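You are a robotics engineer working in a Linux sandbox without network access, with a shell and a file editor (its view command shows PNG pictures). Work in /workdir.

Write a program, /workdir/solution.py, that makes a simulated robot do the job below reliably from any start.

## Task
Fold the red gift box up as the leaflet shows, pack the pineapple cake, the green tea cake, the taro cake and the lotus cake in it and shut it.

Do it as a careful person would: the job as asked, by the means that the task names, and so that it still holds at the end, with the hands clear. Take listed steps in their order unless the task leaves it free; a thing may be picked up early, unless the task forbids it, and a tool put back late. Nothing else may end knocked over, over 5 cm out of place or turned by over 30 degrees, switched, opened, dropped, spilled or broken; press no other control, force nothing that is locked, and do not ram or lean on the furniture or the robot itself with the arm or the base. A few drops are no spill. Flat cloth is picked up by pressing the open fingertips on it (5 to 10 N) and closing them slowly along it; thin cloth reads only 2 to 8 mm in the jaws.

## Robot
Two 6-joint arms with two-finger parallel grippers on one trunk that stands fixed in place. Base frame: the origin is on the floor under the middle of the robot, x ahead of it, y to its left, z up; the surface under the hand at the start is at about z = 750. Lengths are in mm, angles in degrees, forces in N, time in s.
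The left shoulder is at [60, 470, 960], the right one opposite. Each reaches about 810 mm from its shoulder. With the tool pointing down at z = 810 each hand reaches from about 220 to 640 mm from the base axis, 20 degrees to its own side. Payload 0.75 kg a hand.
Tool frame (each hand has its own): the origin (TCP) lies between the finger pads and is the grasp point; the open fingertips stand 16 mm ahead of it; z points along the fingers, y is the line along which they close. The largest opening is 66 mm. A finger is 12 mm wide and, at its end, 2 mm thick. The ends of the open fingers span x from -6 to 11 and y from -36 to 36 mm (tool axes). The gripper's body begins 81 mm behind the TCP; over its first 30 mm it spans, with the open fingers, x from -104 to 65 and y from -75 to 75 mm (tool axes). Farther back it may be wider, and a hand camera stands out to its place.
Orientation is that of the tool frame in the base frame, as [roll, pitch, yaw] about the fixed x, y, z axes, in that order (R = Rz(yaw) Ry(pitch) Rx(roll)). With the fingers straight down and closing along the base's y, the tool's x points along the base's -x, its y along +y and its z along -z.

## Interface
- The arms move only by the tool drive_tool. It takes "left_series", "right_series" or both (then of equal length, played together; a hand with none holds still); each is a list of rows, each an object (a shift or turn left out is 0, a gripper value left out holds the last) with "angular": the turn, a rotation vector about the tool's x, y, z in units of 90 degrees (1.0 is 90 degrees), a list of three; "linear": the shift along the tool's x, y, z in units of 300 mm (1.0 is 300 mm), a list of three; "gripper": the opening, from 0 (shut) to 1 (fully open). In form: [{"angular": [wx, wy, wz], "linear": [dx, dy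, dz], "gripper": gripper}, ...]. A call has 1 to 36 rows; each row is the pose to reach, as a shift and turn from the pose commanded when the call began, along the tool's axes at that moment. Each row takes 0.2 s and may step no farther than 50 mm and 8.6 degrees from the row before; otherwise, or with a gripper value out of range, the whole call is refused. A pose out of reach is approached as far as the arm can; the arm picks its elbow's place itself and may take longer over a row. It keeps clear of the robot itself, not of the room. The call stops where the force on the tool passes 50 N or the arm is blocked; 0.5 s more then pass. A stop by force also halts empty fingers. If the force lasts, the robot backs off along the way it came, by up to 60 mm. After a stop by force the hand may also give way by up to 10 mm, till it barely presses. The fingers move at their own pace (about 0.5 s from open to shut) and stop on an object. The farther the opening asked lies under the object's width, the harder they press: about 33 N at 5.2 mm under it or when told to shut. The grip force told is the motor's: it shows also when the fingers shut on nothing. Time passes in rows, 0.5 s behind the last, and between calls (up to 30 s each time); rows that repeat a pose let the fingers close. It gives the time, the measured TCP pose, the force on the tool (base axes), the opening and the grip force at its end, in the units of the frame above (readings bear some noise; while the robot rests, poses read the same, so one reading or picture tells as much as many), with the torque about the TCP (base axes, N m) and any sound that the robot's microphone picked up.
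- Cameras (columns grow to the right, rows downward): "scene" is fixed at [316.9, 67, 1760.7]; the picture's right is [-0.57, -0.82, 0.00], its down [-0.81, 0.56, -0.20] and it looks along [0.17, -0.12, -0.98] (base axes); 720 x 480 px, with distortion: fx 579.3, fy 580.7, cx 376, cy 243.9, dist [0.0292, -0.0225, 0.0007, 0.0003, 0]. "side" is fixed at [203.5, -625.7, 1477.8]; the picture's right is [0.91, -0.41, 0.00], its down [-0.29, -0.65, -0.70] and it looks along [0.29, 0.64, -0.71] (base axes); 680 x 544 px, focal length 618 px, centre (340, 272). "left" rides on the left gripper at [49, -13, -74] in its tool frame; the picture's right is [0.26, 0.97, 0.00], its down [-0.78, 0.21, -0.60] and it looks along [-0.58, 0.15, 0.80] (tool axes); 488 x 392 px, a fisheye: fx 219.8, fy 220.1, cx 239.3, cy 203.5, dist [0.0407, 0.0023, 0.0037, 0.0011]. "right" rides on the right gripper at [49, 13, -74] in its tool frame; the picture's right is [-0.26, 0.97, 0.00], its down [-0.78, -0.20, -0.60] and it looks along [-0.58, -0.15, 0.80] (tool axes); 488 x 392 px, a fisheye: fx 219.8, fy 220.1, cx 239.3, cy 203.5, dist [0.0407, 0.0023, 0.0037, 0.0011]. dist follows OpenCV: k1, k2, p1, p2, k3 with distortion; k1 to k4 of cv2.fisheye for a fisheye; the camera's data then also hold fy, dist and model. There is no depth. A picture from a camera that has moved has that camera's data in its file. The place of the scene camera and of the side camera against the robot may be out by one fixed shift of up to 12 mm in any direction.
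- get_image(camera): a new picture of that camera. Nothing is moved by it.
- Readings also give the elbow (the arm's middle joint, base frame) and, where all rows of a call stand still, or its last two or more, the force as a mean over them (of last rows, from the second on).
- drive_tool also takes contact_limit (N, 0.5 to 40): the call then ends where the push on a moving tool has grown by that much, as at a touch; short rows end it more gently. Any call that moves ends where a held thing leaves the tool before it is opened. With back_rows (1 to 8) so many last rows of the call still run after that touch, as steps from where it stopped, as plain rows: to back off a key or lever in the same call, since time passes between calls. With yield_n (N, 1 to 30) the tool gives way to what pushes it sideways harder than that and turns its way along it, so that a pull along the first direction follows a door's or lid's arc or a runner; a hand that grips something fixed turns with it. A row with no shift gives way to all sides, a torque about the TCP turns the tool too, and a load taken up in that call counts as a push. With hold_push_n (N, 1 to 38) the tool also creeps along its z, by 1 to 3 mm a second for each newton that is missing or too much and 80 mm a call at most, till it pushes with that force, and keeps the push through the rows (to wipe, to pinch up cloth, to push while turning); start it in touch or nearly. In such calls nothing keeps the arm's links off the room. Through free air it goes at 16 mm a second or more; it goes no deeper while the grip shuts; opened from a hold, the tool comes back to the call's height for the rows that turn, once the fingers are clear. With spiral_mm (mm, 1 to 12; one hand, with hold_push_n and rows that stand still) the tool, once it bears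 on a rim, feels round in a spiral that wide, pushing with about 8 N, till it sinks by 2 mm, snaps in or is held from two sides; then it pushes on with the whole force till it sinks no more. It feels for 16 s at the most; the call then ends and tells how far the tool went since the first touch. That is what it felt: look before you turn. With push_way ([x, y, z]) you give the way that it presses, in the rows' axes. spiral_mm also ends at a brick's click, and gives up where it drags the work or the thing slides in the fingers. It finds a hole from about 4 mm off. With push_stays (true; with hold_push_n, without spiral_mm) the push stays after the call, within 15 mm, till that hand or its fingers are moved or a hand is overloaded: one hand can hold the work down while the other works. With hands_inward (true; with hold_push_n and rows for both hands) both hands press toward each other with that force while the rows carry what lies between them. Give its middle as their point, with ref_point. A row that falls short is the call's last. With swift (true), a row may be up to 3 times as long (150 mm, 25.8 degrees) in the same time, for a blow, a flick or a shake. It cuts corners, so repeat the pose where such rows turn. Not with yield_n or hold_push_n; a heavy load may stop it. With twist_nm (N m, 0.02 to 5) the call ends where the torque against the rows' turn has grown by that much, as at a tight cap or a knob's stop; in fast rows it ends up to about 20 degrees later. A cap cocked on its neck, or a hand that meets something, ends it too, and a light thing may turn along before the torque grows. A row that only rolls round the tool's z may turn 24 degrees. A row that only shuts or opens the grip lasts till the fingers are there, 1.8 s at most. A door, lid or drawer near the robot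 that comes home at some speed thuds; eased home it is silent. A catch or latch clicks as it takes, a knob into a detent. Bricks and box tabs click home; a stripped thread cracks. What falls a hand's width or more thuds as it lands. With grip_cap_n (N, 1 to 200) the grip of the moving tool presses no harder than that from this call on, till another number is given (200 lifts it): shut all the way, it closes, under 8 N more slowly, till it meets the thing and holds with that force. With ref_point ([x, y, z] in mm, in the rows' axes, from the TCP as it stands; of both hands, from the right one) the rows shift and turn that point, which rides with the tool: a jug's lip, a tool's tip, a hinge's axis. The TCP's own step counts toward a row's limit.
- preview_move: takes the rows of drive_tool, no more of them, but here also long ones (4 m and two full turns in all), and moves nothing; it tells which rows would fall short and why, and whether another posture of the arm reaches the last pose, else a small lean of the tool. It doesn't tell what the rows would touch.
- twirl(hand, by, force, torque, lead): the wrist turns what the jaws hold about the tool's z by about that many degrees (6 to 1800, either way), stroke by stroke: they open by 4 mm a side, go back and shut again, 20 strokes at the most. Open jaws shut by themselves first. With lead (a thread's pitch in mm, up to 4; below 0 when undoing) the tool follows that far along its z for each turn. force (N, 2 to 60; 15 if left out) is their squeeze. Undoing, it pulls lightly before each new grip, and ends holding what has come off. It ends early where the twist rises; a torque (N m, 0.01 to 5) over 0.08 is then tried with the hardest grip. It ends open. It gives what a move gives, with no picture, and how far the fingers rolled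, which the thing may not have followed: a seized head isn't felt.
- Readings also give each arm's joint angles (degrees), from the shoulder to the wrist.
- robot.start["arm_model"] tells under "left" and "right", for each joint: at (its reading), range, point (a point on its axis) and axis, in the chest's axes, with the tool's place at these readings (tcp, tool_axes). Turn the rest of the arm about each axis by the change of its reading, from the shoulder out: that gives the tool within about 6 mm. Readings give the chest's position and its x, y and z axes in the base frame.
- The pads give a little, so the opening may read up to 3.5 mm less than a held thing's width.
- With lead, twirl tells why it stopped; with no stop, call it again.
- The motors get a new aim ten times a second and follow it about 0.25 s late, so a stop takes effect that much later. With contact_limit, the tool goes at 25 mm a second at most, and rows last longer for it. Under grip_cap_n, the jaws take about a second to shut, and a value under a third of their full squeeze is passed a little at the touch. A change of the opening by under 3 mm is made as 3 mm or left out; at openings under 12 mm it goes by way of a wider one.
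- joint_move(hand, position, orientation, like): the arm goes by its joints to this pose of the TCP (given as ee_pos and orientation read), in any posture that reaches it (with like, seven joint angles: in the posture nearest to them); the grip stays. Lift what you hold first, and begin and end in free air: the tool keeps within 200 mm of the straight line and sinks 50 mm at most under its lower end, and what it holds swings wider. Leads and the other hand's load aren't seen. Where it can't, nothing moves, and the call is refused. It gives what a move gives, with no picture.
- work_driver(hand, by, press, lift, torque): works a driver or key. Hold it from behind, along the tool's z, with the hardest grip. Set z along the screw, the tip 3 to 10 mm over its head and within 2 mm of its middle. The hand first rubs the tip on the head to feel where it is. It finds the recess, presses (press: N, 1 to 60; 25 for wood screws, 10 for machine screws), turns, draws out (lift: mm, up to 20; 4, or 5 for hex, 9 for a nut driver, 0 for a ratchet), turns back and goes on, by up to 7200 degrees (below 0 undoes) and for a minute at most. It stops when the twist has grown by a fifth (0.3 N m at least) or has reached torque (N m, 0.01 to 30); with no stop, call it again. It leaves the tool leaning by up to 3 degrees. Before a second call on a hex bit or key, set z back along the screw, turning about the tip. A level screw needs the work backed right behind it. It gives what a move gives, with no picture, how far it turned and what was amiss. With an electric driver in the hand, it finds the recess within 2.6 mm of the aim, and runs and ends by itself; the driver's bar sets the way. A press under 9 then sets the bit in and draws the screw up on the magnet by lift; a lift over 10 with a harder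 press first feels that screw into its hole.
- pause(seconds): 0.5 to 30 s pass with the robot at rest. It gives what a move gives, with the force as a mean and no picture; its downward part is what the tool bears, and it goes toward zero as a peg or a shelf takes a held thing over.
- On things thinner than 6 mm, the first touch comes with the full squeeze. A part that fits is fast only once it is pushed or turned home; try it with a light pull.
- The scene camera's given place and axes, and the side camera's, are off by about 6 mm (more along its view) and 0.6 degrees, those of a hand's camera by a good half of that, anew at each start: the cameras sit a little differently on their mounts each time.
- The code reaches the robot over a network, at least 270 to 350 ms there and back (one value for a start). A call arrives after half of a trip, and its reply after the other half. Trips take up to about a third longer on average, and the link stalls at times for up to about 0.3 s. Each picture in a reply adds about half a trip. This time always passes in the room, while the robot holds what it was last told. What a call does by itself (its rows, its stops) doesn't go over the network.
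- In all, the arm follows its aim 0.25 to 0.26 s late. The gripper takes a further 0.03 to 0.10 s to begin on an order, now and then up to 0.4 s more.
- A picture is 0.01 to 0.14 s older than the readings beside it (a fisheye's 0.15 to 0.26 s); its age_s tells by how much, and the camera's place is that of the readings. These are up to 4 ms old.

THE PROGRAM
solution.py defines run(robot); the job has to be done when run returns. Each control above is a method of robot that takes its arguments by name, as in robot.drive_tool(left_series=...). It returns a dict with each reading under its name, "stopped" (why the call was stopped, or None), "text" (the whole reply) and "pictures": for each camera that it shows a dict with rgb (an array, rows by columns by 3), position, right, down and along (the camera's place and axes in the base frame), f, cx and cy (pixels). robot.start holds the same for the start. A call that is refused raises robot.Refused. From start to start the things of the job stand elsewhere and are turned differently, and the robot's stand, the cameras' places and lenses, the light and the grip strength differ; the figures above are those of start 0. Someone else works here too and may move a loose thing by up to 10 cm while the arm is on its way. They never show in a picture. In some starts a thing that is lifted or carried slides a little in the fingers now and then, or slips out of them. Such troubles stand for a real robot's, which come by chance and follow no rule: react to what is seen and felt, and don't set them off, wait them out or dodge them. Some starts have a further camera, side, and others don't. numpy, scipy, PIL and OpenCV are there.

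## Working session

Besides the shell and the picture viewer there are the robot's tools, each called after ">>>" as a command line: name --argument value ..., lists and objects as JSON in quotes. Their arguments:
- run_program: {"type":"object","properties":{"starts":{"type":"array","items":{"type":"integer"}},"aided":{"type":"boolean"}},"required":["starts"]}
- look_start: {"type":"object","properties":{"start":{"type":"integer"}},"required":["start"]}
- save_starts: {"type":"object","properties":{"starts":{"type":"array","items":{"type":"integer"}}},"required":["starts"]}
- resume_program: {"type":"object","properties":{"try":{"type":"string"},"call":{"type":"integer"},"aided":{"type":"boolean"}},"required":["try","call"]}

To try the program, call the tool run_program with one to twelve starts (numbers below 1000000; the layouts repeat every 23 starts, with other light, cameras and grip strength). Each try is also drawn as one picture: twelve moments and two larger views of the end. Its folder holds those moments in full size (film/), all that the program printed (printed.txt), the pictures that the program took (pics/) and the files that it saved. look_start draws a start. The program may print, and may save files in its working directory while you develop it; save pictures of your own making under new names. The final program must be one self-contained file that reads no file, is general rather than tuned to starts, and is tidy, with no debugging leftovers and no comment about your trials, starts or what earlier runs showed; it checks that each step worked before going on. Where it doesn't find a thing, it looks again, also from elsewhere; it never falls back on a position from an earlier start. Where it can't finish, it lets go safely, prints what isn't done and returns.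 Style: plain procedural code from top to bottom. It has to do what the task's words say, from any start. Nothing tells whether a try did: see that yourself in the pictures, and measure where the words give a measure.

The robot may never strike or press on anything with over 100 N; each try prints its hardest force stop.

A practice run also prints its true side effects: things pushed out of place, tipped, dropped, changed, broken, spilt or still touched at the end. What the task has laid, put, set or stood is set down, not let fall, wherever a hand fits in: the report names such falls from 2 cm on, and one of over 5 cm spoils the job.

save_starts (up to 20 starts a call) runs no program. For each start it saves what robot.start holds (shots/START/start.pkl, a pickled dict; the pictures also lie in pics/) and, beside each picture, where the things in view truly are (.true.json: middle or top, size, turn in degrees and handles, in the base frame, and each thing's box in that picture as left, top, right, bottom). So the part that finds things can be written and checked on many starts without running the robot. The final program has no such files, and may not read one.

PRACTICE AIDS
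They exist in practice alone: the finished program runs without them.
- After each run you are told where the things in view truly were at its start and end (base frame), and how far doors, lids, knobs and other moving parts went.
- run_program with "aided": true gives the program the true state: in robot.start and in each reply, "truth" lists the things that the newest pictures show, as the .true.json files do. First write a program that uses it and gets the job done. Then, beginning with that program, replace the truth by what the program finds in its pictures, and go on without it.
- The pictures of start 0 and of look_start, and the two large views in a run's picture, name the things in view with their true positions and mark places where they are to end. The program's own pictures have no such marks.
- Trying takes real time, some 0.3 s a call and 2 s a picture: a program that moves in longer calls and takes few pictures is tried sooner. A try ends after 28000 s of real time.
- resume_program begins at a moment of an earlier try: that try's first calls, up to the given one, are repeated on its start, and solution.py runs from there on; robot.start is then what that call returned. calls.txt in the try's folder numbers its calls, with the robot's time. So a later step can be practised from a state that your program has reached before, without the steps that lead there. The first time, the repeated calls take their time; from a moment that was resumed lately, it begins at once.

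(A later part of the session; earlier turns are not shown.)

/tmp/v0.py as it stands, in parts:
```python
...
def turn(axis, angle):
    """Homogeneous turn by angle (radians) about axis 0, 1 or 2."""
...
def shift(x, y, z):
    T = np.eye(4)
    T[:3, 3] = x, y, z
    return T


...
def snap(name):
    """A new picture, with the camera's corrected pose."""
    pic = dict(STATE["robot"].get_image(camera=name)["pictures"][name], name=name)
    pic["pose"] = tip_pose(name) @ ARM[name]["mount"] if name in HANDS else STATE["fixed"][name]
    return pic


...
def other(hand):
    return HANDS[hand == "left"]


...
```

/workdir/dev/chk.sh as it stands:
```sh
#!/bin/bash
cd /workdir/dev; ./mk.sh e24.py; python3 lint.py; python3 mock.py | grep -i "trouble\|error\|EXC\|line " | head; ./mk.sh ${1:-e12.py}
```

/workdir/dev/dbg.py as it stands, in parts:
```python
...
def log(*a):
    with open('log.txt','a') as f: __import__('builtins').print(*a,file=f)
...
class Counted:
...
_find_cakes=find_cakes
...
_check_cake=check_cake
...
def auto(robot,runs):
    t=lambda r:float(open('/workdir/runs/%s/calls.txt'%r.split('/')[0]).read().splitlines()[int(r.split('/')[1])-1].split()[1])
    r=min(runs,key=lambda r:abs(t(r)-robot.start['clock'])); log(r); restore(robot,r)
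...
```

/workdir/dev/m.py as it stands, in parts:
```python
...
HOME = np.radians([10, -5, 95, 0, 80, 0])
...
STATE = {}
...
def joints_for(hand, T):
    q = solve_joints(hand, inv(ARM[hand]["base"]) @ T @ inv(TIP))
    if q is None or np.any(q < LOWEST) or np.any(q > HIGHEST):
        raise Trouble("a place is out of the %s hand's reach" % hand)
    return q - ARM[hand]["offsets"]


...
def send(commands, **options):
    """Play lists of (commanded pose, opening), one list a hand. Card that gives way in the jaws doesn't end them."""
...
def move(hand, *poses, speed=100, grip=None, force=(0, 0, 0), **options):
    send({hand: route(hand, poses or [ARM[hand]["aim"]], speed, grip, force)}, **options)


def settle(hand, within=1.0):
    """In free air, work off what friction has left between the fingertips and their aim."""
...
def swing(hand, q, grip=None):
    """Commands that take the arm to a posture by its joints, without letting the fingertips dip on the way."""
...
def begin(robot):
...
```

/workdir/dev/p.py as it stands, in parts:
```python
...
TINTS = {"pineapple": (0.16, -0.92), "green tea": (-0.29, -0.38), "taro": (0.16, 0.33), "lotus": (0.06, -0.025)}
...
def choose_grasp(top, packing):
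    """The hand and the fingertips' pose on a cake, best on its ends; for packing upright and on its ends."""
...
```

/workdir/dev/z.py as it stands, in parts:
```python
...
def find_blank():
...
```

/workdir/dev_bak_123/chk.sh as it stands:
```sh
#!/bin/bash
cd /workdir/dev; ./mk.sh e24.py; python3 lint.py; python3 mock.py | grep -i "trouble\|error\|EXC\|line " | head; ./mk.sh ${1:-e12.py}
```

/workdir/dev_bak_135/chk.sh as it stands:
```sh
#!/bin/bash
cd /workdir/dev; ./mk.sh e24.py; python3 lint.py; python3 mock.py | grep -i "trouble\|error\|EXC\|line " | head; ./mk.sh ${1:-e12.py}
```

```bash
cd /workdir/dev; cut -c1-700 ../runs/192*/log.txt
```

```text
186_start1060/54
g 1pure (1.5)2.7/26.6>2.7/26.7>2.7/26.5 (1.4)2.7/26.8>2.7/26.7>2.7/26.4 (1.5)2.7/26.9>2.7/26.8>2.7/26.2 (1.5)2.7/26.5>2.7/26.7>2.7/27.2
g 1mov (1.9)2.7/26.7S>2.7/25.9>2.7/26.2 (1.3)2.7/26.4S>2.7/26.1>2.7/26.5 (1.1)2.2/27.9>2.7/26.3>2.7/26.3 (1.0)1.9/28.3>2.7/26.1>2.7/26.2
g 2mov (1.3)2.7/27.1>2.7/26.6>2.7/26.0 (1.2)2.7/26.5>2.7/26.4>2.7/26.5 (1.3)2.7/26.8>2.7/26.9>2.7/26.6 (1.3)2.7/25.8S>2.7/26.3>2.7/26.7
g 2pure (1.4)2.7/26.4S>2.7/26.6>2.7/26.2 (1.4)2.7/26.7S>2.7/26.3>2.7/26.9 (1.3)2.7/26.6S>2.7/26.5>2.7/26.0 (1.2)2.7/26.7S>2.7/25.9>2.7/26.4
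g rampmov (1.9)2.7/26.2S>2.7/26.4>2.7/26.4 (1.6)0.3/3.7>0.3/3.4>0.3/3.4 (1.7)0.3/3.6>0.3/3.1>0.3/3.2 (1.9)2.7/26.5S>2.7/26.5>2.7/26.7
g ramppure (2.4)2.7/26.4S>2.7/26.9>2.7/26.2 (2.2)2.7/26.2S>2.7/26.1>2.7/26.3 (2.5)2.7/26.2>2.7/26.6>2.7/26.3 (1.8)2.4/27.0>2.7/26.2>2.7/26.4
g 3mov (1.1)2.7/26.4>2.7/26.2>2.7/26.0 (1.6)2.7/26.8>2.7/26.9>2.7/26.9 (1.6)2.7/26.3>2.7/26.9>2.7/26.6 (1.6)2.7/26.9>2.7/26.5>2.7/26.2
g 3pure (1.6)2.7/26.6>2.7/26.8>2.7/26.8 (1.5)2.7/26.6>2.7/26.6>2.7/26.1 (1.0)2.7/27.0>2.7/26.1>2.7/26.7 (1.3)2.7/26.5S>2.7/26.9>2.7/26.2
g 7mov (1.6)2.7/25.9>2.7/26.5>2.7/26.5 (1.5)2.7/26.7>2.7/26.7>2.7/26.7 (1.4)2.7/26.4S>2.7/26.8>2.7/26.5 (1.5)2.7/26.7>2.7/27.2>2.7/27.0
g 7pure (1.0)2.4/28.2>2.7/26.0>2.7/26.5 (1.4)2.7/26.4>2.7/26.6>2.7/27.0 (1.4)2.7/26.6S>2.7/26.3>2.7/26.4 (1.4)2.7/26.2>2.7/26.3>2.7/26.6
t 1pure (1.5)1.3/6.3>1.3/5.7>1.3/6.3 (1.2)0.5/1.5>0.5/2.1>0.5/2.1 (1.5)1.3/6.0>1.3/6.3>1.3/5.6 (1.3)0.8/3.1>0.8/2.2>0.8/2.3
t 1mov (1.6)1.3/6.0>1.3/6.0>1.3/6.2 (1.1)0.5/1.7>0.5/2.1>0.5/2.7 (1.6)1.3/6.2>1.3/6.3>1.3/5.7 (1.6)0.5/2.9>0.5/2.8>0.5/2.8
t 2mov (1.3)1.3/6.1>1.3/5.7>1.3/5.7 (1.2)0.8/2.8>0.8/2.4>0.8/2.1 (1.4)1.3/6.2>1.3/5.5>1.3/6.0 (1.3)0.5/2.6>0.5/2.6>0.5/2.5
t 2pure (1.6)1.3/6.0>1.3/6.2>1.3/6.6 (1.4)0.5/1.9>0.5/2.8>0.5/2.2 (1.6)1.3/6.3>1.3/6.4>1.3/6.3 (1.4)0.8/3.1>0.8/2.4>0.5/2.7
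t rampmov (1.6)1.3/6.0>1.3/6.4>1.3/5.7 (1.6)0.5/2.4>0.5/2.1>0.5/3.0 (1.7)1.3/5.8>1.3/5.7>1.3/6.3 (1.6)0.5/2.2>0.5/2.0>0.5/2.8
t ramppure (2.1)1.3/5.9>1.3/6.0>1.3/5.9 (1.6)0.5/2.3>0.5/2.7>0.5/2.4 (1.9)1.3/6.4>1.3/5.9>1.3/6.2 (1.8)1.3/6.2>1.3/6.0>1.3/6.2
t 3mov (1.0)0.5/2.8>0.5/2.6>0.5/2.6 (1.6)1.3/5.9>1.3/6.4>1.3/6.4 (1.6)0.5/2.6>0.5/2.6>0.5/2.6 (1.1)1.3/5.9>1.3/6.4>1.3/5.7
t 3pure (1.5)0.5/2.2>0.5/1.8>0.5/2.1 (1.1)1.3/6.1>1.3/6.3>1.3/6.6 (1.1)0.5/2.5>0.5/3.0>0.5/2.0 (1.5)1.3/6.4>1.3/6.5>1.3/5.7
t 7mov (1.6)0.5/3.1>0.5/3.1>0.5/2.6 (1.5)1.3/6.1>1.3/6.0>1.3/6.3 (1.5)0.5/2.7>0.5/2.3>0.5/2.6 (1.0)1.1/6.5>1.1/6.4>1.1/6.5
t 7pure (1.3)0.5/2.2>0.5/2.4>0.5/2.6 (1.5)1.3/6.2>1.3/6.5>1.3/6.2 (1.1)0.5/2.9>0.5/2.5>0.5/2.0 (1.4)1.3/5.9>1.3/6.4>1.3/6.4
CHECKPOINT end call 72
```

```bash
cd /workdir/dev; cd ../runs; for r in 170* 174* 177* 178* 179* 180* ; do echo $r; grep -v "^   !\|near\|CHECK" $r/log.txt | cut -c1-330 | tail -n +2 | head -6; done; ls -d 17* 18[0-5]*; grep -n "grip" ../dev/p_v2.py | cut -c1-200
```

```text
170_start1041
p 1.0 64 {64, 63} 1.5 t2.0/1.8 n 30 2.1/4 2.1/3 2.5/2 2.1/2 2.1/3 2.1/3 2.1/3 2.5/2 2.1/3 2.8/2 2.5/2 2.8/1 1.8/4 2.5/2 1.8/3 1.8/4>2.1/3 2.5/1 2.1/2 2.8/2 2.5/2 2.8/2 2.5/2 2.8/2 2.5/3 2.8/2 2.5/2 2.8/1 2.5/2 3.1/1 2.5/2
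g 0.0 58 {57, 58} 1.5 t3.0/3.0 n 30 -18.6/4 -18.0/2 -18.3/2 -18.3/3 -18.3/4 -18.3/3 -18.6/3 -18.3/2 -19.0/4 -18.6/2 -18.3/1 -18.6/2 -18.6/3 -18.6/2 -18.6/2 -19.0/2 -18.6/1 -18.6/2 -18.3/1 -19.0/3 -18.6/2 -19.3/4 -19.0/1 -18.6/1 -19.6/4 -19.6/4 -19.6/4 -19.6/4 -19.3/2 -19.6/3
t 1.0 65 {65} 1 t2.0/2.5 n 6 3.1/1>3.5/1 2.8/2 3.1/0 2.8/2 2.1/2 -0.5/0>-3.5/3C
l 1.0 64 {64} 1 t2.0/1.8 n 15 2.1/3 2.1/3 2.1/3 2.1/3 2.1/3 2.1/3 2.1/3 2.1/4 2.5/2 0.2/9>0.5/3 1.5/0>1.8/1 1.2/1 1.5/1 1.5/0 -0.2/6>-2.8/4C
174_start1041
p 1.0 66 1.5 n 10 9(t2.7 m2.1):-0.8/0OC
t 1.0 66 1.5 n 2 1(t2.6 m2.3):-0.8/8OC
l 1.0 66 1.5 n 8 7(t2.6 m2.1):-0.2/8OC
177_start1041
p 66 1 2(1.2)53.1/0 3(5.1)0.7/0 4(1.7)46.9/0 5(5.6)0.0/0 6(2.0)41.9/0 7(6.0)0.7/0 8(2.4)34.6/0 10(2.8)29.7/0
p 66 1.5 2(1.2)54.1/0 3(5.4)0.0/6 4(1.6)47.9/0 5(5.6)0.0/0 6(2.1)41.6/0 7(6.2)0.0/12 8(2.8)32.0/0 10(2.8)30.0/0
p 66 3 2(1.6)50.2/0 3(5.4)0.0/0 4(1.6)48.2/0 5(5.6)0.7/0 6(2.0)41.9/0 7(6.0)0.0/0 8(2.6)32.7/0 10(2.8)29.7/0
p 66 6 2(1.7)50.5/0 3(5.2)0.0/0 4(1.6)47.9/0 5(5.8)0.0/7 6(2.0)41.9/0 7(6.4)0.0/7 8(2.4)35.6/0 10(2.7)28.7/0
p 66 1.5 2(1.2)54.1/1 3(2.2)52.1/3 4(1.6)52.1/2 5(2.8)52.1/3 6(2.0)52.1/3 7(3.0)52.1/4 8(2.9)49.2/12c 10(2.8)48.5/1 14(3.7)48.5/1
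p 66 1.5 2(1.2)54.1/0 3(2.4)48.5/1 4(1.6)48.8/2 5(2.9)48.5/1 6(2.0)48.5/1 7(3.4)48.5/1 8(2.4)48.5/1 10(2.8)48.5/2 14(3.9)48.5/1
178_start1041
p 54 n 40 0:-3.1/0>1.9/3>1.9/3 | 1.9/3x1 2.2/2x5 2.2/3x2 2.5/2x17 2.5/3x14 2.8/3x1
g 33 n 40 0:-19.5/0>0.7/2>0.7/2 | 0.7/2x1 1.6/3x3 1.6/4x2 2.0/3x4 2.0/4x13 2.3/2x3 2.3/3x3 2.3/4x4 2.6/3x3 2.6/4x4
t 54 n 5 0:1.5/4>1.9/3>1.9/3 4:0.5/1>8.1/8C>9.1/3 | 1.9/3x3 1.9/4x1 9.1/3x1
l 54 n 40 0:-1.8/0>0.9/1>0.9/1 | 0.5/0x1 0.5/1x1 0.9/1x2 1.9/2x1 1.9/3x12 2.5/2x9 2.8/2x3 2.8/3x3 3.2/3x3 3.2/4x5
179_start1041
p 54 n 1 0:4.5/0>4.5/0>7.8/3C | 7.8/3Cx1
g 33 n 40 0:1.3/3>1.3/3>1.3/3 | 0.7/1x1 1.3/3x1 1.6/3x2 1.6/4x2 2.0/3x1 2.0/4x1 2.3/1x1 2.3/2x6 2.3/3x2 2.3/4x1 2.6/2x10 2.6/3x6 2.6/4x2 2.6/5x1 3.0/4x3
t 54 n 1 0:6.1/8C>6.1/8C>7.1/3 | 7.1/3x1
l 54 n 6 0:0.9/1>0.9/1>0.9/2 5:4.5/0>4.5/0>6.5/4C | 0.5/1x4 0.9/2x1 6.5/4Cx1
180_start1041
p 54 n 6 0:1.9/3>1.9/3>1.9/4 5:6.5/12C>6.5/12C>9.8/4 | 1.5/2x1 1.9/2x1 1.9/3x1 1.9/4x2 9.8/4x1
g 33 n 40 0:1.3/5>1.3/5>1.3/4 | 1.0/2x1 1.3/3x1 1.3/4x2 1.6/1x1 1.6/2x1 1.6/3x1 1.6/4x1 2.0/2x1 2.0/3x5 2.0/4x3 2.0/5x1 2.3/2x3 2.3/3x1 2.3/4x1 2.3/5x1 2.6/2x2 2.6/4x4 3.0/3x2 3.0/4x4 3.0/5x3 3.3/4x1
t 54 n 8 0:1.9/3>1.9/3>1.9/3 7:7.8/0C>7.8/0C>8.1/3 | 1.9/2x1 1.9/3x3 2.2/3x1 2.5/3x1 2.5/4x1 8.1/3x1
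l 54 n 10 0:1.5/2>1.5/2>1.5/2 9:5.5/0C>5.5/0C>6.5/3 | 1.5/2x1 1.9/2x1 1.9/3x6 2.2/3x1 6.5/3x1
170_start1041
171_start1047
172_start1047
173_start1049
174_start1041
175_start1049
176_start1041
177_start1041
178_start1041
179_start1041
180_start1041
181_start1041
182_start1041
183_start1041
184_start1041
185_start1041
157:    move(hand, grip=0, grip_cap_n=1.5)
160:    if abs(STATE["reply"][hand + "_grip_width"] - np.abs(grasp[:2, 1]) @ size[:2]) > 8:
165:def set_down(hand, T, grip):
170:    send({hand: route(hand, [low], 24) + route(hand, [low], grip=grip)})
218:    move(hand, over, near @ over, grip_cap_n=200)
```

```bash
cd /workdir/dev; ls -d ../runs/*start1028 ../runs/*start1005; ls ../runs/*start1028/*.ck | head -20; grep -l "crack" ../runs/*/log.txt | tr '\n' ' '
cat > e75.py <<'E'
import collections
def main(robot):
    auto(robot,RUNS); global note; _n=note; R=[]
    def note(r): R.append(r); return _n(r)
    for name in ('pineapple','taro','lotus'):
        top,size=STATE['cakes'][name]; h,grasp=choose_grasp(top,False)
        send({h: swing(h, joints_for(h, top@grasp@shift(0,0,-80)), 40), other(h): swing(other(h), HOME)}); move(h,grip=64); settle(h,2)
        fit=_check_cake(snap(h),name,top[:2,3]); seen=fit[1]@turn(2,np.pi*(fit[1][:2,0]@top[:2,0]<0))
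        W=round(np.abs(grasp[:2,1])@size[:2])
        def s(r): return '%.1f/%.0f%s%s'%(W-r[h+'_grip_width'],r[h+'_finger_force'],'C'*('crack' in r['text']),'S'*bool(r['stopped']))
        out=[]
        move(h,seen@grasp@shift(0,0,-28)); settle(h); move(h,seen@grasp,speed=40)
        for i in range(30):
            R.clear(); move(h,grip=0,grip_cap_n=1.5); move(h,shift(0,0,8)@seen@grasp,shift(0,0,1)@seen@grasp,speed=40); move(h,seen@grasp,grip=64)
            out.append(s(R[0])+('>'+s(R[1]) if abs(R[0][h+'_grip_width']-R[1][h+'_grip_width'])>0.5 or 'C' in s(R[1]) else ''))
            if any('C' in s(r) for r in R): break
        log(name[0],W,R[-1][h+'_grip_width'],'n',i+1,*out)
        move(h,seen@grasp@shift(0,0,-80),grip=66,grip_cap_n=200)
RUNS=[RUN]
E
```

```text
../runs/116_start1005
../runs/117_start1005
../runs/146_start1028
../runs/147_start1028
../runs/148_start1028
../runs/149_start1028
../runs/150_start1028
../runs/151_start1028
../runs/152_start1028
../runs/153_start1028
../runs/154_start1028
../runs/155_start1028
../runs/146_start1028/103.ck
../runs/146_start1028/114.ck
../runs/146_start1028/125.ck
../runs/146_start1028/144.ck
../runs/146_start1028/160.ck
../runs/146_start1028/173.ck
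../runs/146_start1028/190.ck
../runs/146_start1028/2.ck
../runs/146_start1028/205.ck
../runs/146_start1028/221.ck
../runs/146_start1028/237.ck
../runs/146_start1028/255.ck
../runs/146_start1028/271.ck
../runs/146_start1028/286.ck
../runs/146_start1028/328.ck
../runs/146_start1028/344.ck
../runs/146_start1028/360.ck
../runs/146_start1028/370.ck
../runs/146_start1028/385.ck
../runs/146_start1028/389.ck
../runs/097_start5/log.txt ../runs/098_start5/log.txt ../runs/110_start5/log.txt ../runs/111_start5/log.txt ../runs/112_start5/log.txt ../runs/114_start5/log.txt ../runs/115_start5/log.txt ../runs/116_start1005/log.txt ../runs/116_start5/log.txt ../runs/117_start5/log.txt ../runs/127_start1012/log.txt ../runs/146_start1028/log.txt ../runs/147_start1028/log.txt ../runs/153_start1028/log.txt ../runs/168_start1041/log.txt ../runs/168_start1043/log.txt ../runs/169_start1041/log.txt ../runs/183_start1041/log.txt ../runs/184_start1041/log.txt ../runs/186_start1059/log.txt ../runs/188_start1060/log.txt ../runs/191_start1060/log.txt 
```

```bash
cd /workdir/dev; python3 - <<'E'
s=open('e75.py').read()
s=s.replace("auto(robot,RUNS); global note;","global note; begin(Counted(robot)); find_blank(); _find_cakes(TINTS);").replace("RUNS=[RUN]\n","")
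s=s.replace("for name in ('pineapple','taro','lotus'):","for name,G in (('pineapple',64),('taro',64),('lotus',64),('green tea',64)):").replace("grip=64","grip=G").replace("range(30)","range(25)")
open('e75.py','w').write(s)
E
cat e12.py; ./chk.sh e75.py && echo built
```

```text
def main(robot):
    real_run(Counted(robot))
undefined set() unused set()
built
```

>>> run_program --starts '[5,1028,1005,1059,1053]' --aided true

```text
start 5: the program ran to its end; ended at 661 s after 387 calls; force stops 0; side effects: none; picture: runs/193_start5/film.png
truly, at the start (base frame, mm): red gift box middle [327.0, 13.0, 754.0], turned -96.0 degrees; pineapple cake middle [473.0, 276.0, 763.0], turned 3.0 degrees; red gift box inside top [331.0, 13.0, 755.0], turned -96.0 degrees; green tea cake middle [386.0, 324.0, 763.0], turned -165.0 degrees; taro cake middle [287.0, -253.0, 763.0], turned 47.0 degrees; lotus cake middle [537.0, -143.0, 763.0], turned 50.0 degrees; red gift box right outer wall middle [316.0, -101.0, 754.0], turned to -0.0 degrees (shut 90.0, open 0.0); red gift box right wall top middle [313.0, -131.0, 754.0], turned to 0.0 degrees (shut 90.0, open 0.0); red gift box right back ear middle [395.0, -102.0, 754.0], turned to 0.0 degrees (shut 90.0, open 0.0); red gift box right inner wall middle [310.0, -160.0, 754.0], turned to 0.0 degrees (shut 90.0, open 0.0); red gift box right front ear middle [237.0, -87.0, 754.0], turned to -0.0 degrees (shut 90.0, open 0.0); red gift box back wall middle [407.0, 5.0, 754.0], turned to -0.0 degrees (shut 90.0, open 0.0); red gift box right lid wing middle [477.0, -98.0, 754.0], turned to 0.0 degrees (shut 90.0, open 0.0); red gift box front wall middle [247.0, 21.0, 754.0], turned to 0.0 degrees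 (shut 90.0, open 0.0); red gift box lid middle [486.0, -2.0, 754.0], turned to -0.0 degrees (shut 90.0, open 0.0); red gift box left wall top middle [341.0, 157.0, 754.0], turned to 0.0 degrees (shut 90.0, open 0.0)
truly, at the end (base frame, mm): red gift box middle [327.0, 13.0, 754.0], turned -96.0 degrees; pineapple cake middle [472.0, 275.0, 763.0], turned 2.0 degrees; red gift box inside top [331.0, 13.0, 755.0], turned -96.0 degrees; green tea cake middle [385.0, 325.0, 763.0], turned -165.0 degrees; taro cake middle [293.0, -258.0, 763.0], turned 48.0 degrees; lotus cake middle [541.0, -146.0, 763.0], turned 50.0 degrees; red gift box left inner wall middle [344.0, 187.0, 754.0], turned to 0.0 degrees (shut 90.0, open 0.0); red gift box left wall top middle [341.0, 157.0, 754.0], turned to 0.0 degrees (shut 90.0, open 0.0); red gift box left outer wall middle [338.0, 128.0, 754.0], turned to -0.0 degrees (shut 90.0, open 0.0); red gift box left back ear middle [416.0, 114.0, 754.0], turned to 0.0 degrees (shut 90.0, open 0.0); red gift box left front ear middle [259.0, 129.0, 754.0], turned to -0.0 degrees (shut 90.0, open 0.0); red gift box left lid wing middle [496.0, 93.0, 754.0], turned to 0.0 degrees (shut 90.0, open 0.0); red gift box back wall middle [407.0, 5.0, 754.0], turned to -0.0 degrees (shut 90.0, open 0.0); red gift box front wall middle [247.0, 21.0, 754.0], turned to 0.0 degrees (shut 90.0, open 0.0); red gift box lid middle [486.0, -2.0, 754.0], turned to -0.0 degrees (shut 90.0, open 0.0); red gift box tuck flap middle [560.0, -9.0, 754.0], turned to -0.0 degrees (shut 90.0, open 0.0)
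truly, parts that move: red gift box right outer wall turns from 90 (shut) to 0 (open) degrees: -0 at the start, -0 to -0 on the way, -0 at the end; red gift box right wall top turns from 90 (shut) to 0 (open) degrees: 0 at the start, 0 to 0 on the way, 0 at the end; red gift box right back ear turns from 90 (shut) to 0 (open) degrees: 0 at the start, 0 to 0 on the way, 0 at the end; red gift box right inner wall turns from 90 (shut) to 0 (open) degrees: 0 at the start, 0 to 0 on the way, 0 at the end; red gift box right front ear turns from 90 (shut) to 0 (open) degrees: -0 at the start, -0 to -0 on the way, -0 at the end; red gift box back wall turns from 90 (shut) to 0 (open) degrees: -0 at the start, -0 to -0 on the way, -0 at the end; red gift box right lid wing turns from 90 (shut) to 0 (open) degrees: 0 at the start, 0 to 0 on the way, 0 at the end; red gift box front wall turns from 90 (shut) to 0 (open) degrees: 0 at the start, 0 to 0 on the way, 0 at the end

start 1028: the program ran to its end; ended at 694 s after 327 calls; force stops 0; side effects: cake taro broken; picture: runs/193_start1028/film.png
truly, at the start (base frame, mm): red gift box middle [389.0, 74.0, 755.0], turned -69.0 degrees; pineapple cake middle [522.0, 362.0, 764.0], turned -121.0 degrees; red gift box inside top [393.0, 75.0, 756.0], turned -69.0 degrees; green tea cake middle [572.0, 295.0, 764.0], turned 176.0 degrees; taro cake middle [611.0, -94.0, 764.0], turned 42.0 degrees; lotus cake middle [655.0, -180.0, 764.0], turned 140.0 degrees; red gift box right front ear middle [354.0, -56.0, 755.0], turned to -0.0 degrees (shut 90.0, open 0.0); red gift box right outer wall middle [430.0, -33.0, 755.0], turned to -0.0 degrees (shut 90.0, open 0.0); red gift box right wall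 top middle [441.0, -61.0, 755.0], turned to 0.0 degrees (shut 90.0, open 0.0); red gift box right inner wall middle [452.0, -89.0, 755.0], turned to 0.0 degrees (shut 90.0, open 0.0); red gift box front wall middle [314.0, 45.0, 755.0], turned to 0.0 degrees (shut 90.0, open 0.0); red gift box left inner wall middle [326.0, 236.0, 755.0], turned to 0.0 degrees (shut 90.0, open 0.0); red gift box left wall top middle [337.0, 209.0, 755.0], turned to 0.0 degrees (shut 90.0, open 0.0); red gift box left outer wall middle [347.0, 181.0, 755.0], turned to -0.0 degrees (shut 90.0, open 0.0); red gift box left back ear middle [424.0, 203.0, 755.0], turned to 0.0 degrees (shut 90.0, open 0.0); red gift box left front ear middle [276.0, 146.0, 755.0], turned to -0.0 degrees (shut 90.0, open 0.0)
truly, at the end (base frame, mm): red gift box middle [389.0, 74.0, 755.0], turned -69.0 degrees; pineapple cake middle [530.0, 359.0, 764.0], turned -122.0 degrees; red gift box inside top [393.0, 75.0, 756.0], turned -69.0 degrees; green tea cake middle [626.0, 289.0, 764.0], turned 175.0 degrees; taro cake middle [609.0, -92.0, 764.0], turned 42.0 degrees; lotus cake middle [641.0, -194.0, 764.0], turned 140.0 degrees; red gift box left lid wing middle [504.0, 221.0, 755.0], turned to 0.0 degrees (shut 90.0, open 0.0); red gift box tuck flap middle [608.0, 159.0, 755.0], turned to -0.0 degrees (shut 90.0, open 0.0); red gift box lid middle [538.0, 131.0, 755.0], turned to -0.0 degrees (shut 90.0, open 0.0); red gift box left back ear middle [424.0, 203.0, 755.0], turned to 0.0 degrees (shut 90.0, open 0.0); red gift box back wall middle [464.0, 103.0, 755.0], turned to -0.0 degrees (shut 90.0, open 0.0); red gift box left wall top middle [337.0, 209.0, 755.0], turned to 0.0 degrees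 (shut 90.0, open 0.0); red gift box left outer wall middle [347.0, 181.0, 755.0], turned to -0.0 degrees (shut 90.0, open 0.0); red gift box right lid wing middle [573.0, 42.0, 755.0], turned to 0.0 degrees (shut 90.0, open 0.0); red gift box left inner wall middle [326.0, 236.0, 755.0], turned to 0.0 degrees (shut 90.0, open 0.0); leaflet middle [823.0, 109.0, 886.0], turned -82.0 degrees
truly, parts that move: red gift box right front ear turns from 90 (shut) to 0 (open) degrees: -0 at the start, -0 to -0 on the way, -0 at the end; red gift box right outer wall turns from 90 (shut) to 0 (open) degrees: -0 at the start, -0 to -0 on the way, -0 at the end; red gift box right wall top turns from 90 (shut) to 0 (open) degrees: 0 at the start, 0 to 0 on the way, 0 at the end; red gift box right inner wall turns from 90 (shut) to 0 (open) degrees: 0 at the start, 0 to 0 on the way, 0 at the end; red gift box front wall turns from 90 (shut) to 0 (open) degrees: 0 at the start, 0 to 0 on the way, 0 at the end; red gift box left inner wall turns from 90 (shut) to 0 (open) degrees: 0 at the start, 0 to 0 on the way, 0 at the end; red gift box left wall top turns from 90 (shut) to 0 (open) degrees: 0 at the start, 0 to 0 on the way, 0 at the end; red gift box left outer wall turns from 90 (shut) to 0 (open) degrees: -0 at the start, -0 to -0 on the way, -0 at the end

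start 1005: the program ran to its end; ended at 754 s after 390 calls; force stops 0; side effects: none; picture: runs/193_start1005/film.png
truly, at the start (base frame, mm): red gift box middle [389.0, 74.0, 755.0], turned -69.0 degrees; pineapple cake middle [522.0, 362.0, 764.0], turned -121.0 degrees; red gift box inside top [393.0, 75.0, 756.0], turned -69.0 degrees; green tea cake middle [572.0, 295.0, 764.0], turned 176.0 degrees; taro cake middle [611.0, -94.0, 764.0], turned 42.0 degrees; lotus cake middle [655.0, -180.0, 764.0], turned 140.0 degrees; red gift box left back ear middle [424.0, 203.0, 755.0], turned to 0.0 degrees (shut 90.0, open 0.0); red gift box left wall top middle [337.0, 209.0, 755.0], turned to 0.0 degrees (shut 90.0, open 0.0); red gift box left outer wall middle [347.0, 181.0, 755.0], turned to -0.0 degrees (shut 90.0, open 0.0); red gift box left inner wall middle [326.0, 236.0, 755.0], turned to 0.0 degrees (shut 90.0, open 0.0); red gift box left lid wing middle [504.0, 221.0, 755.0], turned to 0.0 degrees (shut 90.0, open 0.0); red gift box back wall middle [464.0, 103.0, 755.0], turned to -0.0 degrees (shut 90.0, open 0.0); red gift box lid middle [538.0, 131.0, 755.0], turned to -0.0 degrees (shut 90.0, open 0.0); red gift box left front ear middle [276.0, 146.0, 755.0], turned to -0.0 degrees (shut 90.0, open 0.0); red gift box tuck flap middle [608.0, 159.0, 755.0], turned to -0.0 degrees (shut 90.0, open 0.0); red gift box front wall middle [314.0, 45.0, 755.0], turned to 0.0 degrees (shut 90.0, open 0.0)
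truly, at the end (base frame, mm): red gift box middle [389.0, 74.0, 755.0], turned -69.0 degrees; pineapple cake middle [521.0, 363.0, 764.0], turned -122.0 degrees; red gift box inside top [393.0, 75.0, 756.0], turned -69.0 degrees; green tea cake middle [571.0, 295.0, 764.0], turned 175.0 degrees; taro cake middle [593.0, -105.0, 764.0], turned 42.0 degrees; lotus cake middle [641.0, -194.0, 764.0], turned 139.0 degrees; red gift box left lid wing middle [504.0, 221.0, 755.0], turned to 0.0 degrees (shut 90.0, open 0.0); red gift box tuck flap middle [608.0, 159.0, 755.0], turned to -0.0 degrees (shut 90.0, open 0.0); red gift box lid middle [538.0, 131.0, 755.0], turned to -0.0 degrees (shut 90.0, open 0.0); red gift box left back ear middle [424.0, 203.0, 755.0], turned to 0.0 degrees (shut 90.0, open 0.0); red gift box back wall middle [464.0, 103.0, 755.0], turned to -0.0 degrees (shut 90.0, open 0.0); red gift box left wall top middle [337.0, 209.0, 755.0], turned to 0.0 degrees (shut 90.0, open 0.0); red gift box left outer wall middle [347.0, 181.0, 755.0], turned to -0.0 degrees (shut 90.0, open 0.0); red gift box right lid wing middle [573.0, 42.0, 755.0], turned to 0.0 degrees (shut 90.0, open 0.0); red gift box left inner wall middle [326.0, 236.0, 755.0], turned to 0.0 degrees (shut 90.0, open 0.0); leaflet middle [823.0, 109.0, 886.0], turned -82.0 degrees
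truly, parts that move: red gift box left back ear turns from 90 (shut) to 0 (open) degrees: 0 at the start, 0 to 0 on the way, 0 at the end; red gift box left wall top turns from 90 (shut) to 0 (open) degrees: 0 at the start, 0 to 0 on the way, 0 at the end; red gift box left outer wall turns from 90 (shut) to 0 (open) degrees: -0 at the start, -0 to -0 on the way, -0 at the end; red gift box left inner wall turns from 90 (shut) to 0 (open) degrees: 0 at the start, 0 to 0 on the way, 0 at the end; red gift box left lid wing turns from 90 (shut) to 0 (open) degrees: 0 at the start, 0 to 0 on the way, 0 at the end; red gift box back wall turns from 90 (shut) to 0 (open) degrees: -0 at the start, -0 to -0 on the way, -0 at the end; red gift box lid turns from 90 (shut) to 0 (open) degrees: -0 at the start, -0 to -0 on the way, -0 at the end; red gift box left front ear turns from 90 (shut) to 0 (open) degrees: -0 at the start, -0 to -0 on the way, -0 at the end

start 1059: the program ran to its end; ended at 705 s after 389 calls; force stops 0; side effects: none; picture: runs/193_start1059/film.png
truly, at the start (base frame, mm): red gift box middle [420.0, 152.0, 755.0], turned -68.0 degrees; pineapple cake middle [378.0, 407.0, 765.0], turned 60.0 degrees; red gift box inside top [423.0, 154.0, 757.0], turned -68.0 degrees; green tea cake middle [504.0, 407.0, 765.0], turned 59.0 degrees; taro cake middle [389.0, -126.0, 765.0], turned 23.0 degrees; lotus cake middle [570.0, -81.0, 765.0], turned 90.0 degrees; red gift box right front ear middle [386.0, 22.0, 755.0], turned to -0.0 degrees (shut 90.0, open 0.0); red gift box left front ear middle [306.0, 224.0, 755.0], turned to -0.0 degrees (shut 90.0, open 0.0); red gift box left outer wall middle [378.0, 259.0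, 755.0], turned to -0.0 degrees (shut 90.0, open 0.0); red gift box left wall top middle [367.0, 287.0, 755.0], turned to 0.0 degrees (shut 90.0, open 0.0); red gift box left inner wall middle [356.0, 314.0, 755.0], turned to 0.0 degrees (shut 90.0, open 0.0); red gift box front wall middle [345.0, 123.0, 755.0], turned to 0.0 degrees (shut 90.0, open 0.0); red gift box left back ear middle [454.0, 282.0, 755.0], turned to 0.0 degrees (shut 90.0, open 0.0); red gift box right outer wall middle [462.0, 45.0, 755.0], turned to -0.0 degrees (shut 90.0, open 0.0); red gift box right wall top middle [473.0, 17.0, 755.0], turned to 0.0 degrees (shut 90.0, open 0.0); red gift box right inner wall middle [484.0, -10.0, 755.0], turned to 0.0 degrees (shut 90.0, open 0.0)
truly, at the end (base frame, mm): red gift box middle [420.0, 152.0, 755.0], turned -68.0 degrees; pineapple cake middle [387.0, 401.0, 765.0], turned 60.0 degrees; red gift box inside top [423.0, 154.0, 757.0], turned -68.0 degrees; green tea cake middle [506.0, 407.0, 765.0], turned 59.0 degrees; taro cake middle [387.0, -126.0, 765.0], turned 23.0 degrees; lotus cake middle [558.0, -83.0, 765.0], turned 91.0 degrees; red gift box left lid wing middle [534.0, 300.0, 755.0], turned to 0.0 degrees (shut 90.0, open 0.0); red gift box left back ear middle [454.0, 282.0, 755.0], turned to 0.0 degrees (shut 90.0, open 0.0); red gift box left inner wall middle [356.0, 314.0, 755.0], turned to 0.0 degrees (shut 90.0, open 0.0); red gift box left wall top middle [367.0, 287.0, 755.0], turned to 0.0 degrees (shut 90.0, open 0.0); red gift box left outer wall middle [378.0, 259.0, 755.0], turned to -0.0 degrees (shut 90.0, open 0.0); red gift box lid middle [568.0, 211.0, 755.0], turned to -0.0 degrees (shut 90.0, open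 0.0); red gift box tuck flap middle [638.0, 238.0, 755.0], turned to -0.0 degrees (shut 90.0, open 0.0); red gift box back wall middle [495.0, 182.0, 755.0], turned to -0.0 degrees (shut 90.0, open 0.0); red gift box left front ear middle [306.0, 224.0, 755.0], turned to -0.0 degrees (shut 90.0, open 0.0); red gift box right lid wing middle [604.0, 122.0, 755.0], turned to 0.0 degrees (shut 90.0, open 0.0)
truly, parts that move: red gift box right front ear turns from 90 (shut) to 0 (open) degrees: -0 at the start, -0 to -0 on the way, -0 at the end; red gift box left front ear turns from 90 (shut) to 0 (open) degrees: -0 at the start, -0 to -0 on the way, -0 at the end; red gift box left outer wall turns from 90 (shut) to 0 (open) degrees: -0 at the start, -0 to -0 on the way, -0 at the end; red gift box left wall top turns from 90 (shut) to 0 (open) degrees: 0 at the start, 0 to 0 on the way, 0 at the end; red gift box left inner wall turns from 90 (shut) to 0 (open) degrees: 0 at the start, 0 to 0 on the way, 0 at the end; red gift box front wall turns from 90 (shut) to 0 (open) degrees: 0 at the start, 0 to 0 on the way, 0 at the end; red gift box left back ear turns from 90 (shut) to 0 (open) degrees: 0 at the start, 0 to 0 on the way, 0 at the end; red gift box right outer wall turns from 90 (shut) to 0 (open) degrees: -0 at the start, -0 to -0 on the way, -0 at the end

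start 1053: the program ran to its end; ended at 693 s after 387 calls; force stops 0; side effects: none; picture: runs/193_start1053/film.png
truly, at the start (base frame, mm): red gift box middle [437.0, -1.0, 752.0], turned 57.0 degrees; pineapple cake middle [522.0, 307.0, 761.0], turned 39.0 degrees; red gift box inside top [434.0, 1.0, 753.0], turned 57.0 degrees; green tea cake middle [449.0, 216.0, 761.0], turned -158.0 degrees; taro cake middle [458.0, -402.0, 761.0], turned -172.0 degrees; lotus cake middle [275.0, -227.0, 761.0], turned 37.0 degrees; red gift box right lid wing middle [354.0, 167.0, 752.0], turned to 0.0 degrees (shut 90.0, open 0.0); red gift box lid middle [303.0, 86.0, 752.0], turned to -0.0 degrees (shut 90.0, open 0.0); red gift box tuck flap middle [240.0, 127.0, 752.0], turned to -0.0 degrees (shut 90.0, open 0.0); red gift box right back ear middle [429.0, 133.0, 752.0], turned to 0.0 degrees (shut 90.0, open 0.0); red gift box back wall middle [369.0, 43.0, 752.0], turned to -0.0 degrees (shut 90.0, open 0.0); red gift box left inner wall middle [343.0, -147.0, 752.0], turned to 0.0 degrees (shut 90.0, open 0.0); red gift box left wall top middle [358.0, -122.0, 752.0], turned to 0.0 degrees (shut 90.0, open 0.0); red gift box left outer wall middle [375.0, -97.0, 752.0], turned to -0.0 degrees (shut 90.0, open 0.0); red gift box left lid wing middle [250.0, 5.0, 752.0], turned to 0.0 degrees (shut 90.0, open 0.0); red gift box left back ear middle [312.0, -49.0, 752.0], turned to 0.0 degrees (shut 90.0, open 0.0)
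truly, at the end (base frame, mm): red gift box middle [437.0, -1.0, 752.0], turned 57.0 degrees; pineapple cake middle [525.0, 300.0, 761.0], turned 38.0 degrees; red gift box inside top [434.0, 1.0, 753.0], turned 57.0 degrees; green tea cake middle [453.0, 208.0, 761.0], turned -158.0 degrees; taro cake middle [458.0, -402.0, 761.0], turned -172.0 degrees; lotus cake middle [274.0, -234.0, 761.0], turned 39.0 degrees; red gift box right back ear middle [429.0, 133.0, 752.0], turned to 0.0 degrees (shut 90.0, open 0.0); red gift box right inner wall middle [532.0, 146.0, 752.0], turned to 0.0 degrees (shut 90.0, open 0.0); red gift box right lid wing middle [354.0, 167.0, 752.0], turned to 0.0 degrees (shut 90.0, open 0.0); red gift box right wall top middle [516.0, 121.0, 752.0], turned to 0.0 degrees (shut 90.0, open 0.0); red gift box right outer wall middle [499.0, 96.0, 752.0], turned to -0.0 degrees (shut 90.0, open 0.0); red gift box back wall middle [369.0, 43.0, 752.0], turned to -0.0 degrees (shut 90.0, open 0.0); red gift box lid middle [303.0, 86.0, 752.0], turned to -0.0 degrees (shut 90.0, open 0.0); red gift box right front ear middle [562.0, 47.0, 752.0], turned to -0.0 degrees (shut 90.0, open 0.0); red gift box tuck flap middle [240.0, 127.0, 752.0], turned to -0.0 degrees (shut 90.0, open 0.0); red gift box front wall middle [504.0, -44.0, 752.0], turned to 0.0 degrees (shut 90.0, open 0.0)
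truly, parts that move: red gift box right lid wing turns from 90 (shut) to 0 (open) degrees: 0 at the start, 0 to 0 on the way, 0 at the end; red gift box lid turns from 90 (shut) to 0 (open) degrees: -0 at the start, -0 to -0 on the way, -0 at the end; red gift box tuck flap turns from 90 (shut) to 0 (open) degrees: -0 at the start, -0 to -0 on the way, -0 at the end; red gift box right back ear turns from 90 (shut) to 0 (open) degrees: 0 at the start, 0 to 0 on the way, 0 at the end; red gift box back wall turns from 90 (shut) to 0 (open) degrees: -0 at the start, -0 to -0 on the way, -0 at the end; red gift box left inner wall turns from 90 (shut) to 0 (open) degrees: 0 at the start, 0 to 0 on the way, 0 at the end; red gift box left wall top turns from 90 (shut) to 0 (open) degrees: 0 at the start, 0 to 0 on the way, 0 at the end; red gift box left outer wall turns from 90 (shut) to 0 (open) degrees: -0 at the start, -0 to -0 on the way, -0 at the end
```

```bash
cd /workdir/runs; for r in 193*; do echo $r; grep -v "^   !\|near\|CHECK\|survey" $r/log.txt | cut -c1-330; done
```

```text
193_start1005
p 54 64.4 n 25 1.1/2 1.1/3 1.5/3 1.1/3 1.1/2 1.1/3 1.1/2 0.7/2 1.1/2 1.5/4 1.1/2 1.1/3 1.1/2 1.5/3 1.5/3 1.1/2 1.1/3 1.1/3 1.1/3 1.1/3 1.1/3 1.1/2 1.1/2 1.1/3 0.7/1
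t 33 63.6 n 25 0.8/2 0.8/3 1.2/3 1.2/2 0.8/2 1.2/2 1.2/2 1.2/2 1.2/2 1.2/2 1.2/2 1.2/2 1.2/2 1.2/2 1.2/2 1.2/2 1.2/2 1.2/3 1.2/2 1.2/2 1.2/2 1.2/2 1.2/2 1.6/3 1.6/3
l 54 64.0 n 25 1.1/3 1.1/2 1.1/3 1.5/3 1.5/3 1.1/3 1.1/2 1.1/3 1.1/2 1.5/3 1.1/3 1.1/3 1.1/2 1.1/2 0.7/3 1.1/2 1.1/3 1.1/2 1.1/2 1.5/3 0.7/1 1.1/3 1.1/2 1.1/2 1.8/2
g 54 64.4 n 25 0.7/3 0.7/2 0.7/2 0.7/2 0.7/3 0.7/3 0.7/2 0.7/3 0.7/2 0.7/2 0.7/2 0.7/3 0.7/2 0.7/2 0.7/3 0.7/2 0.7/2 0.7/3 0.7/3 0.7/3 0.7/3 0.7/3 0.7/2 0.7/3 0.7/3
193_start1028
p 54 64.5 n 25 1.5/2 2.2/4 2.2/3 2.1/3 1.6/2 1.1/1 2.1/3 1.6/2 2.0/2 1.4/2 2.2/4 1.6/2 1.2/1 2.1/3 1.6/2 1.2/1 2.1/3 1.6/2 2.0/3 2.0/3 1.4/1 2.2/4 1.6/2 1.2/1 1.5/2
t 33 64.3 n 3 1.1/2 1.2/3 4.9/2C
l 54 63.9 n 25 1.2/1 2.1/3 1.4/1 2.2/3 1.5/2 1.8/2 1.2/2 1.6/2 1.2/1 1.5/2 1.8/2 1.4/2 2.2/3 1.6/2 1.2/1 2.1/3 1.6/2 1.1/1 1.6/2 1.2/1 1.5/2 1.8/2 2.0/2 1.5/2 1.1/2
g 54 63.8 n 25 10.5/1>18.3/1 4.4/1>15.6/1 4.8/1>21.3/1 13.4/1>24.9/1 2.9/1>10.6/1 11.1/2>21.9/2 5.7/1>19.4/0 7.4/0>14.7/2 10.4/2>17.4/1 6.5/2>12.5/1 11.1/1>21.5/0 9.8/1>22.8/1 7.1/1>13.6/2 3.8/1>10.6/1 2.6/2>11.4/1 3.8/1>18.0/1 6.8/1>16.1/1 10.2/2>19.2/1 3.5/2>10.5/1 7.1/1>18.8/1 5.6/1>17.0/1 5.6/2>19.6/1 1.8/1>16.6/2 12.1/1>31.
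193_start1053
p 54 64.1 n 25 1.3/5 1.0/4 0.8/3 0.8/3 1.0/4 1.0/4 1.0/4 1.1/5 1.0/3 1.0/4 0.8/3 1.0/4 1.0/3 0.8/4 0.8/3 0.8/3 0.8/3 1.0/4 1.0/4 1.0/4 1.0/4 1.0/4 1.0/4 1.0/4 1.0/5
t 54 63.9 n 25 1.0/4 1.0/4 1.0/3 1.0/3 0.8/2 1.0/4 1.0/4 1.0/4 0.8/3 0.8/3 0.6/3 0.8/3 0.8/4 1.0/4 1.0/4 1.0/4 0.8/3 0.8/3 0.8/3 1.0/4 1.0/4 1.1/3 0.8/3 0.8/3 1.0/4
l 54 63.9 n 25 1.0/4 1.0/4 0.8/4 1.0/4 1.0/4 1.0/4 0.8/4 0.8/4 1.0/4 1.0/4 1.0/4 0.8/4 1.0/4 1.0/4 1.0/4 1.0/4 1.0/4 0.8/4 0.8/3 0.8/3 1.0/4 0.8/4 1.0/4 1.0/4 1.0/4
g 54 64.4 n 25 0.6/4 0.6/3 0.6/4 0.6/4 0.6/4 0.4/3 0.4/3 0.6/5 0.6/3 0.6/4 0.6/4 0.6/4 0.6/4 0.6/3 0.4/3 0.6/4 0.6/4 0.4/4 0.4/3 0.6/4 0.6/3 0.6/4 0.6/4 0.6/4 0.6/5
193_start1059
p 54 64.1 n 25 1.2/3 1.0/3 1.0/2 1.2/3 1.2/3 1.0/3 0.7/2 1.2/3 1.2/3 1.0/3 1.2/3 0.7/3 1.2/3 1.2/3 1.0/2 1.0/2 1.0/2 1.0/3 1.0/2 1.2/3 1.0/3 1.2/3 1.2/2 1.0/3 1.0/2
t 54 64.1 n 25 1.0/2 1.0/2 1.2/3 1.0/3 1.0/3 1.0/4 1.0/3 1.0/2 1.0/3 1.2/3 1.2/4 0.5/2 0.7/2 0.7/2 1.0/2 1.0/2 1.2/2 1.0/3 1.2/3 1.0/2 1.0/3 1.0/2 1.0/3 1.2/3 1.0/3
l 54 64.1 n 25 1.2/3 1.2/3 1.0/2 1.2/4 1.0/3 1.2/3 1.0/2 1.0/3 1.0/3 1.0/2 1.2/3 1.0/3 1.0/3 1.0/2 1.2/3 1.0/3 1.2/3 1.4/3 1.2/3 1.2/3 1.0/3 1.2/4 0.5/1 0.7/2 1.2/3
g 54 64.6 n 25 0.7/3 0.5/2 0.7/3 0.7/3 0.7/3 0.7/3 0.7/3 0.7/3 0.7/3 0.7/3 0.7/3 0.7/3 0.7/3 0.7/3 0.5/2 0.7/3 0.7/4 0.7/3 0.7/3 0.7/3 0.7/2 0.7/3 0.7/4 0.7/3 0.5/2
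193_start5
p 54 64.4 n 25 1.5/2 2.3/3 2.3/3 1.7/2 2.0/2 1.5/2 1.2/1 1.6/1 1.3/1 2.2/2 2.2/3 1.6/2 2.0/2 1.5/2 1.8/2 1.4/2 2.3/3 2.3/2 1.7/2 1.4/1 1.7/2 1.3/1 1.7/2 2.0/2 1.6/1
t 54 63.8 n 25 2.1/3 2.2/2 2.2/3 2.2/3 2.2/2 2.2/3 1.7/1 1.2/1 2.2/2 1.7/2 1.2/2 1.6/3 2.0/2 2.1/3 1.7/2 2.0/2 2.1/3 2.1/3 2.0/4 2.2/3 2.2/3 2.2/3 2.1/3 2.2/3 2.2/2
l 54 64.1 n 25 1.6/2 1.9/3 2.1/2 1.6/1 1.9/2 2.1/2 1.6/2 1.9/2 1.5/2 1.1/1 1.6/1 1.2/1 2.2/2 1.7/2 2.0/2 1.5/2 1.2/1 2.2/3 2.2/3 2.2/3 1.7/2 2.0/2 2.2/3 1.6/2 1.9/2
g 54 63.7 n 25 0.9/2 1.3/2 1.9/4 1.8/3 1.3/2 1.5/3 1.7/2 1.2/2 2.0/4 1.9/4 1.9/4 1.3/2 1.5/3 1.7/3 1.2/2 1.5/2 1.6/4 1.7/3 1.2/1 1.4/3 1.6/3 1.7/2 1.8/2 1.8/3 1.3/2
```

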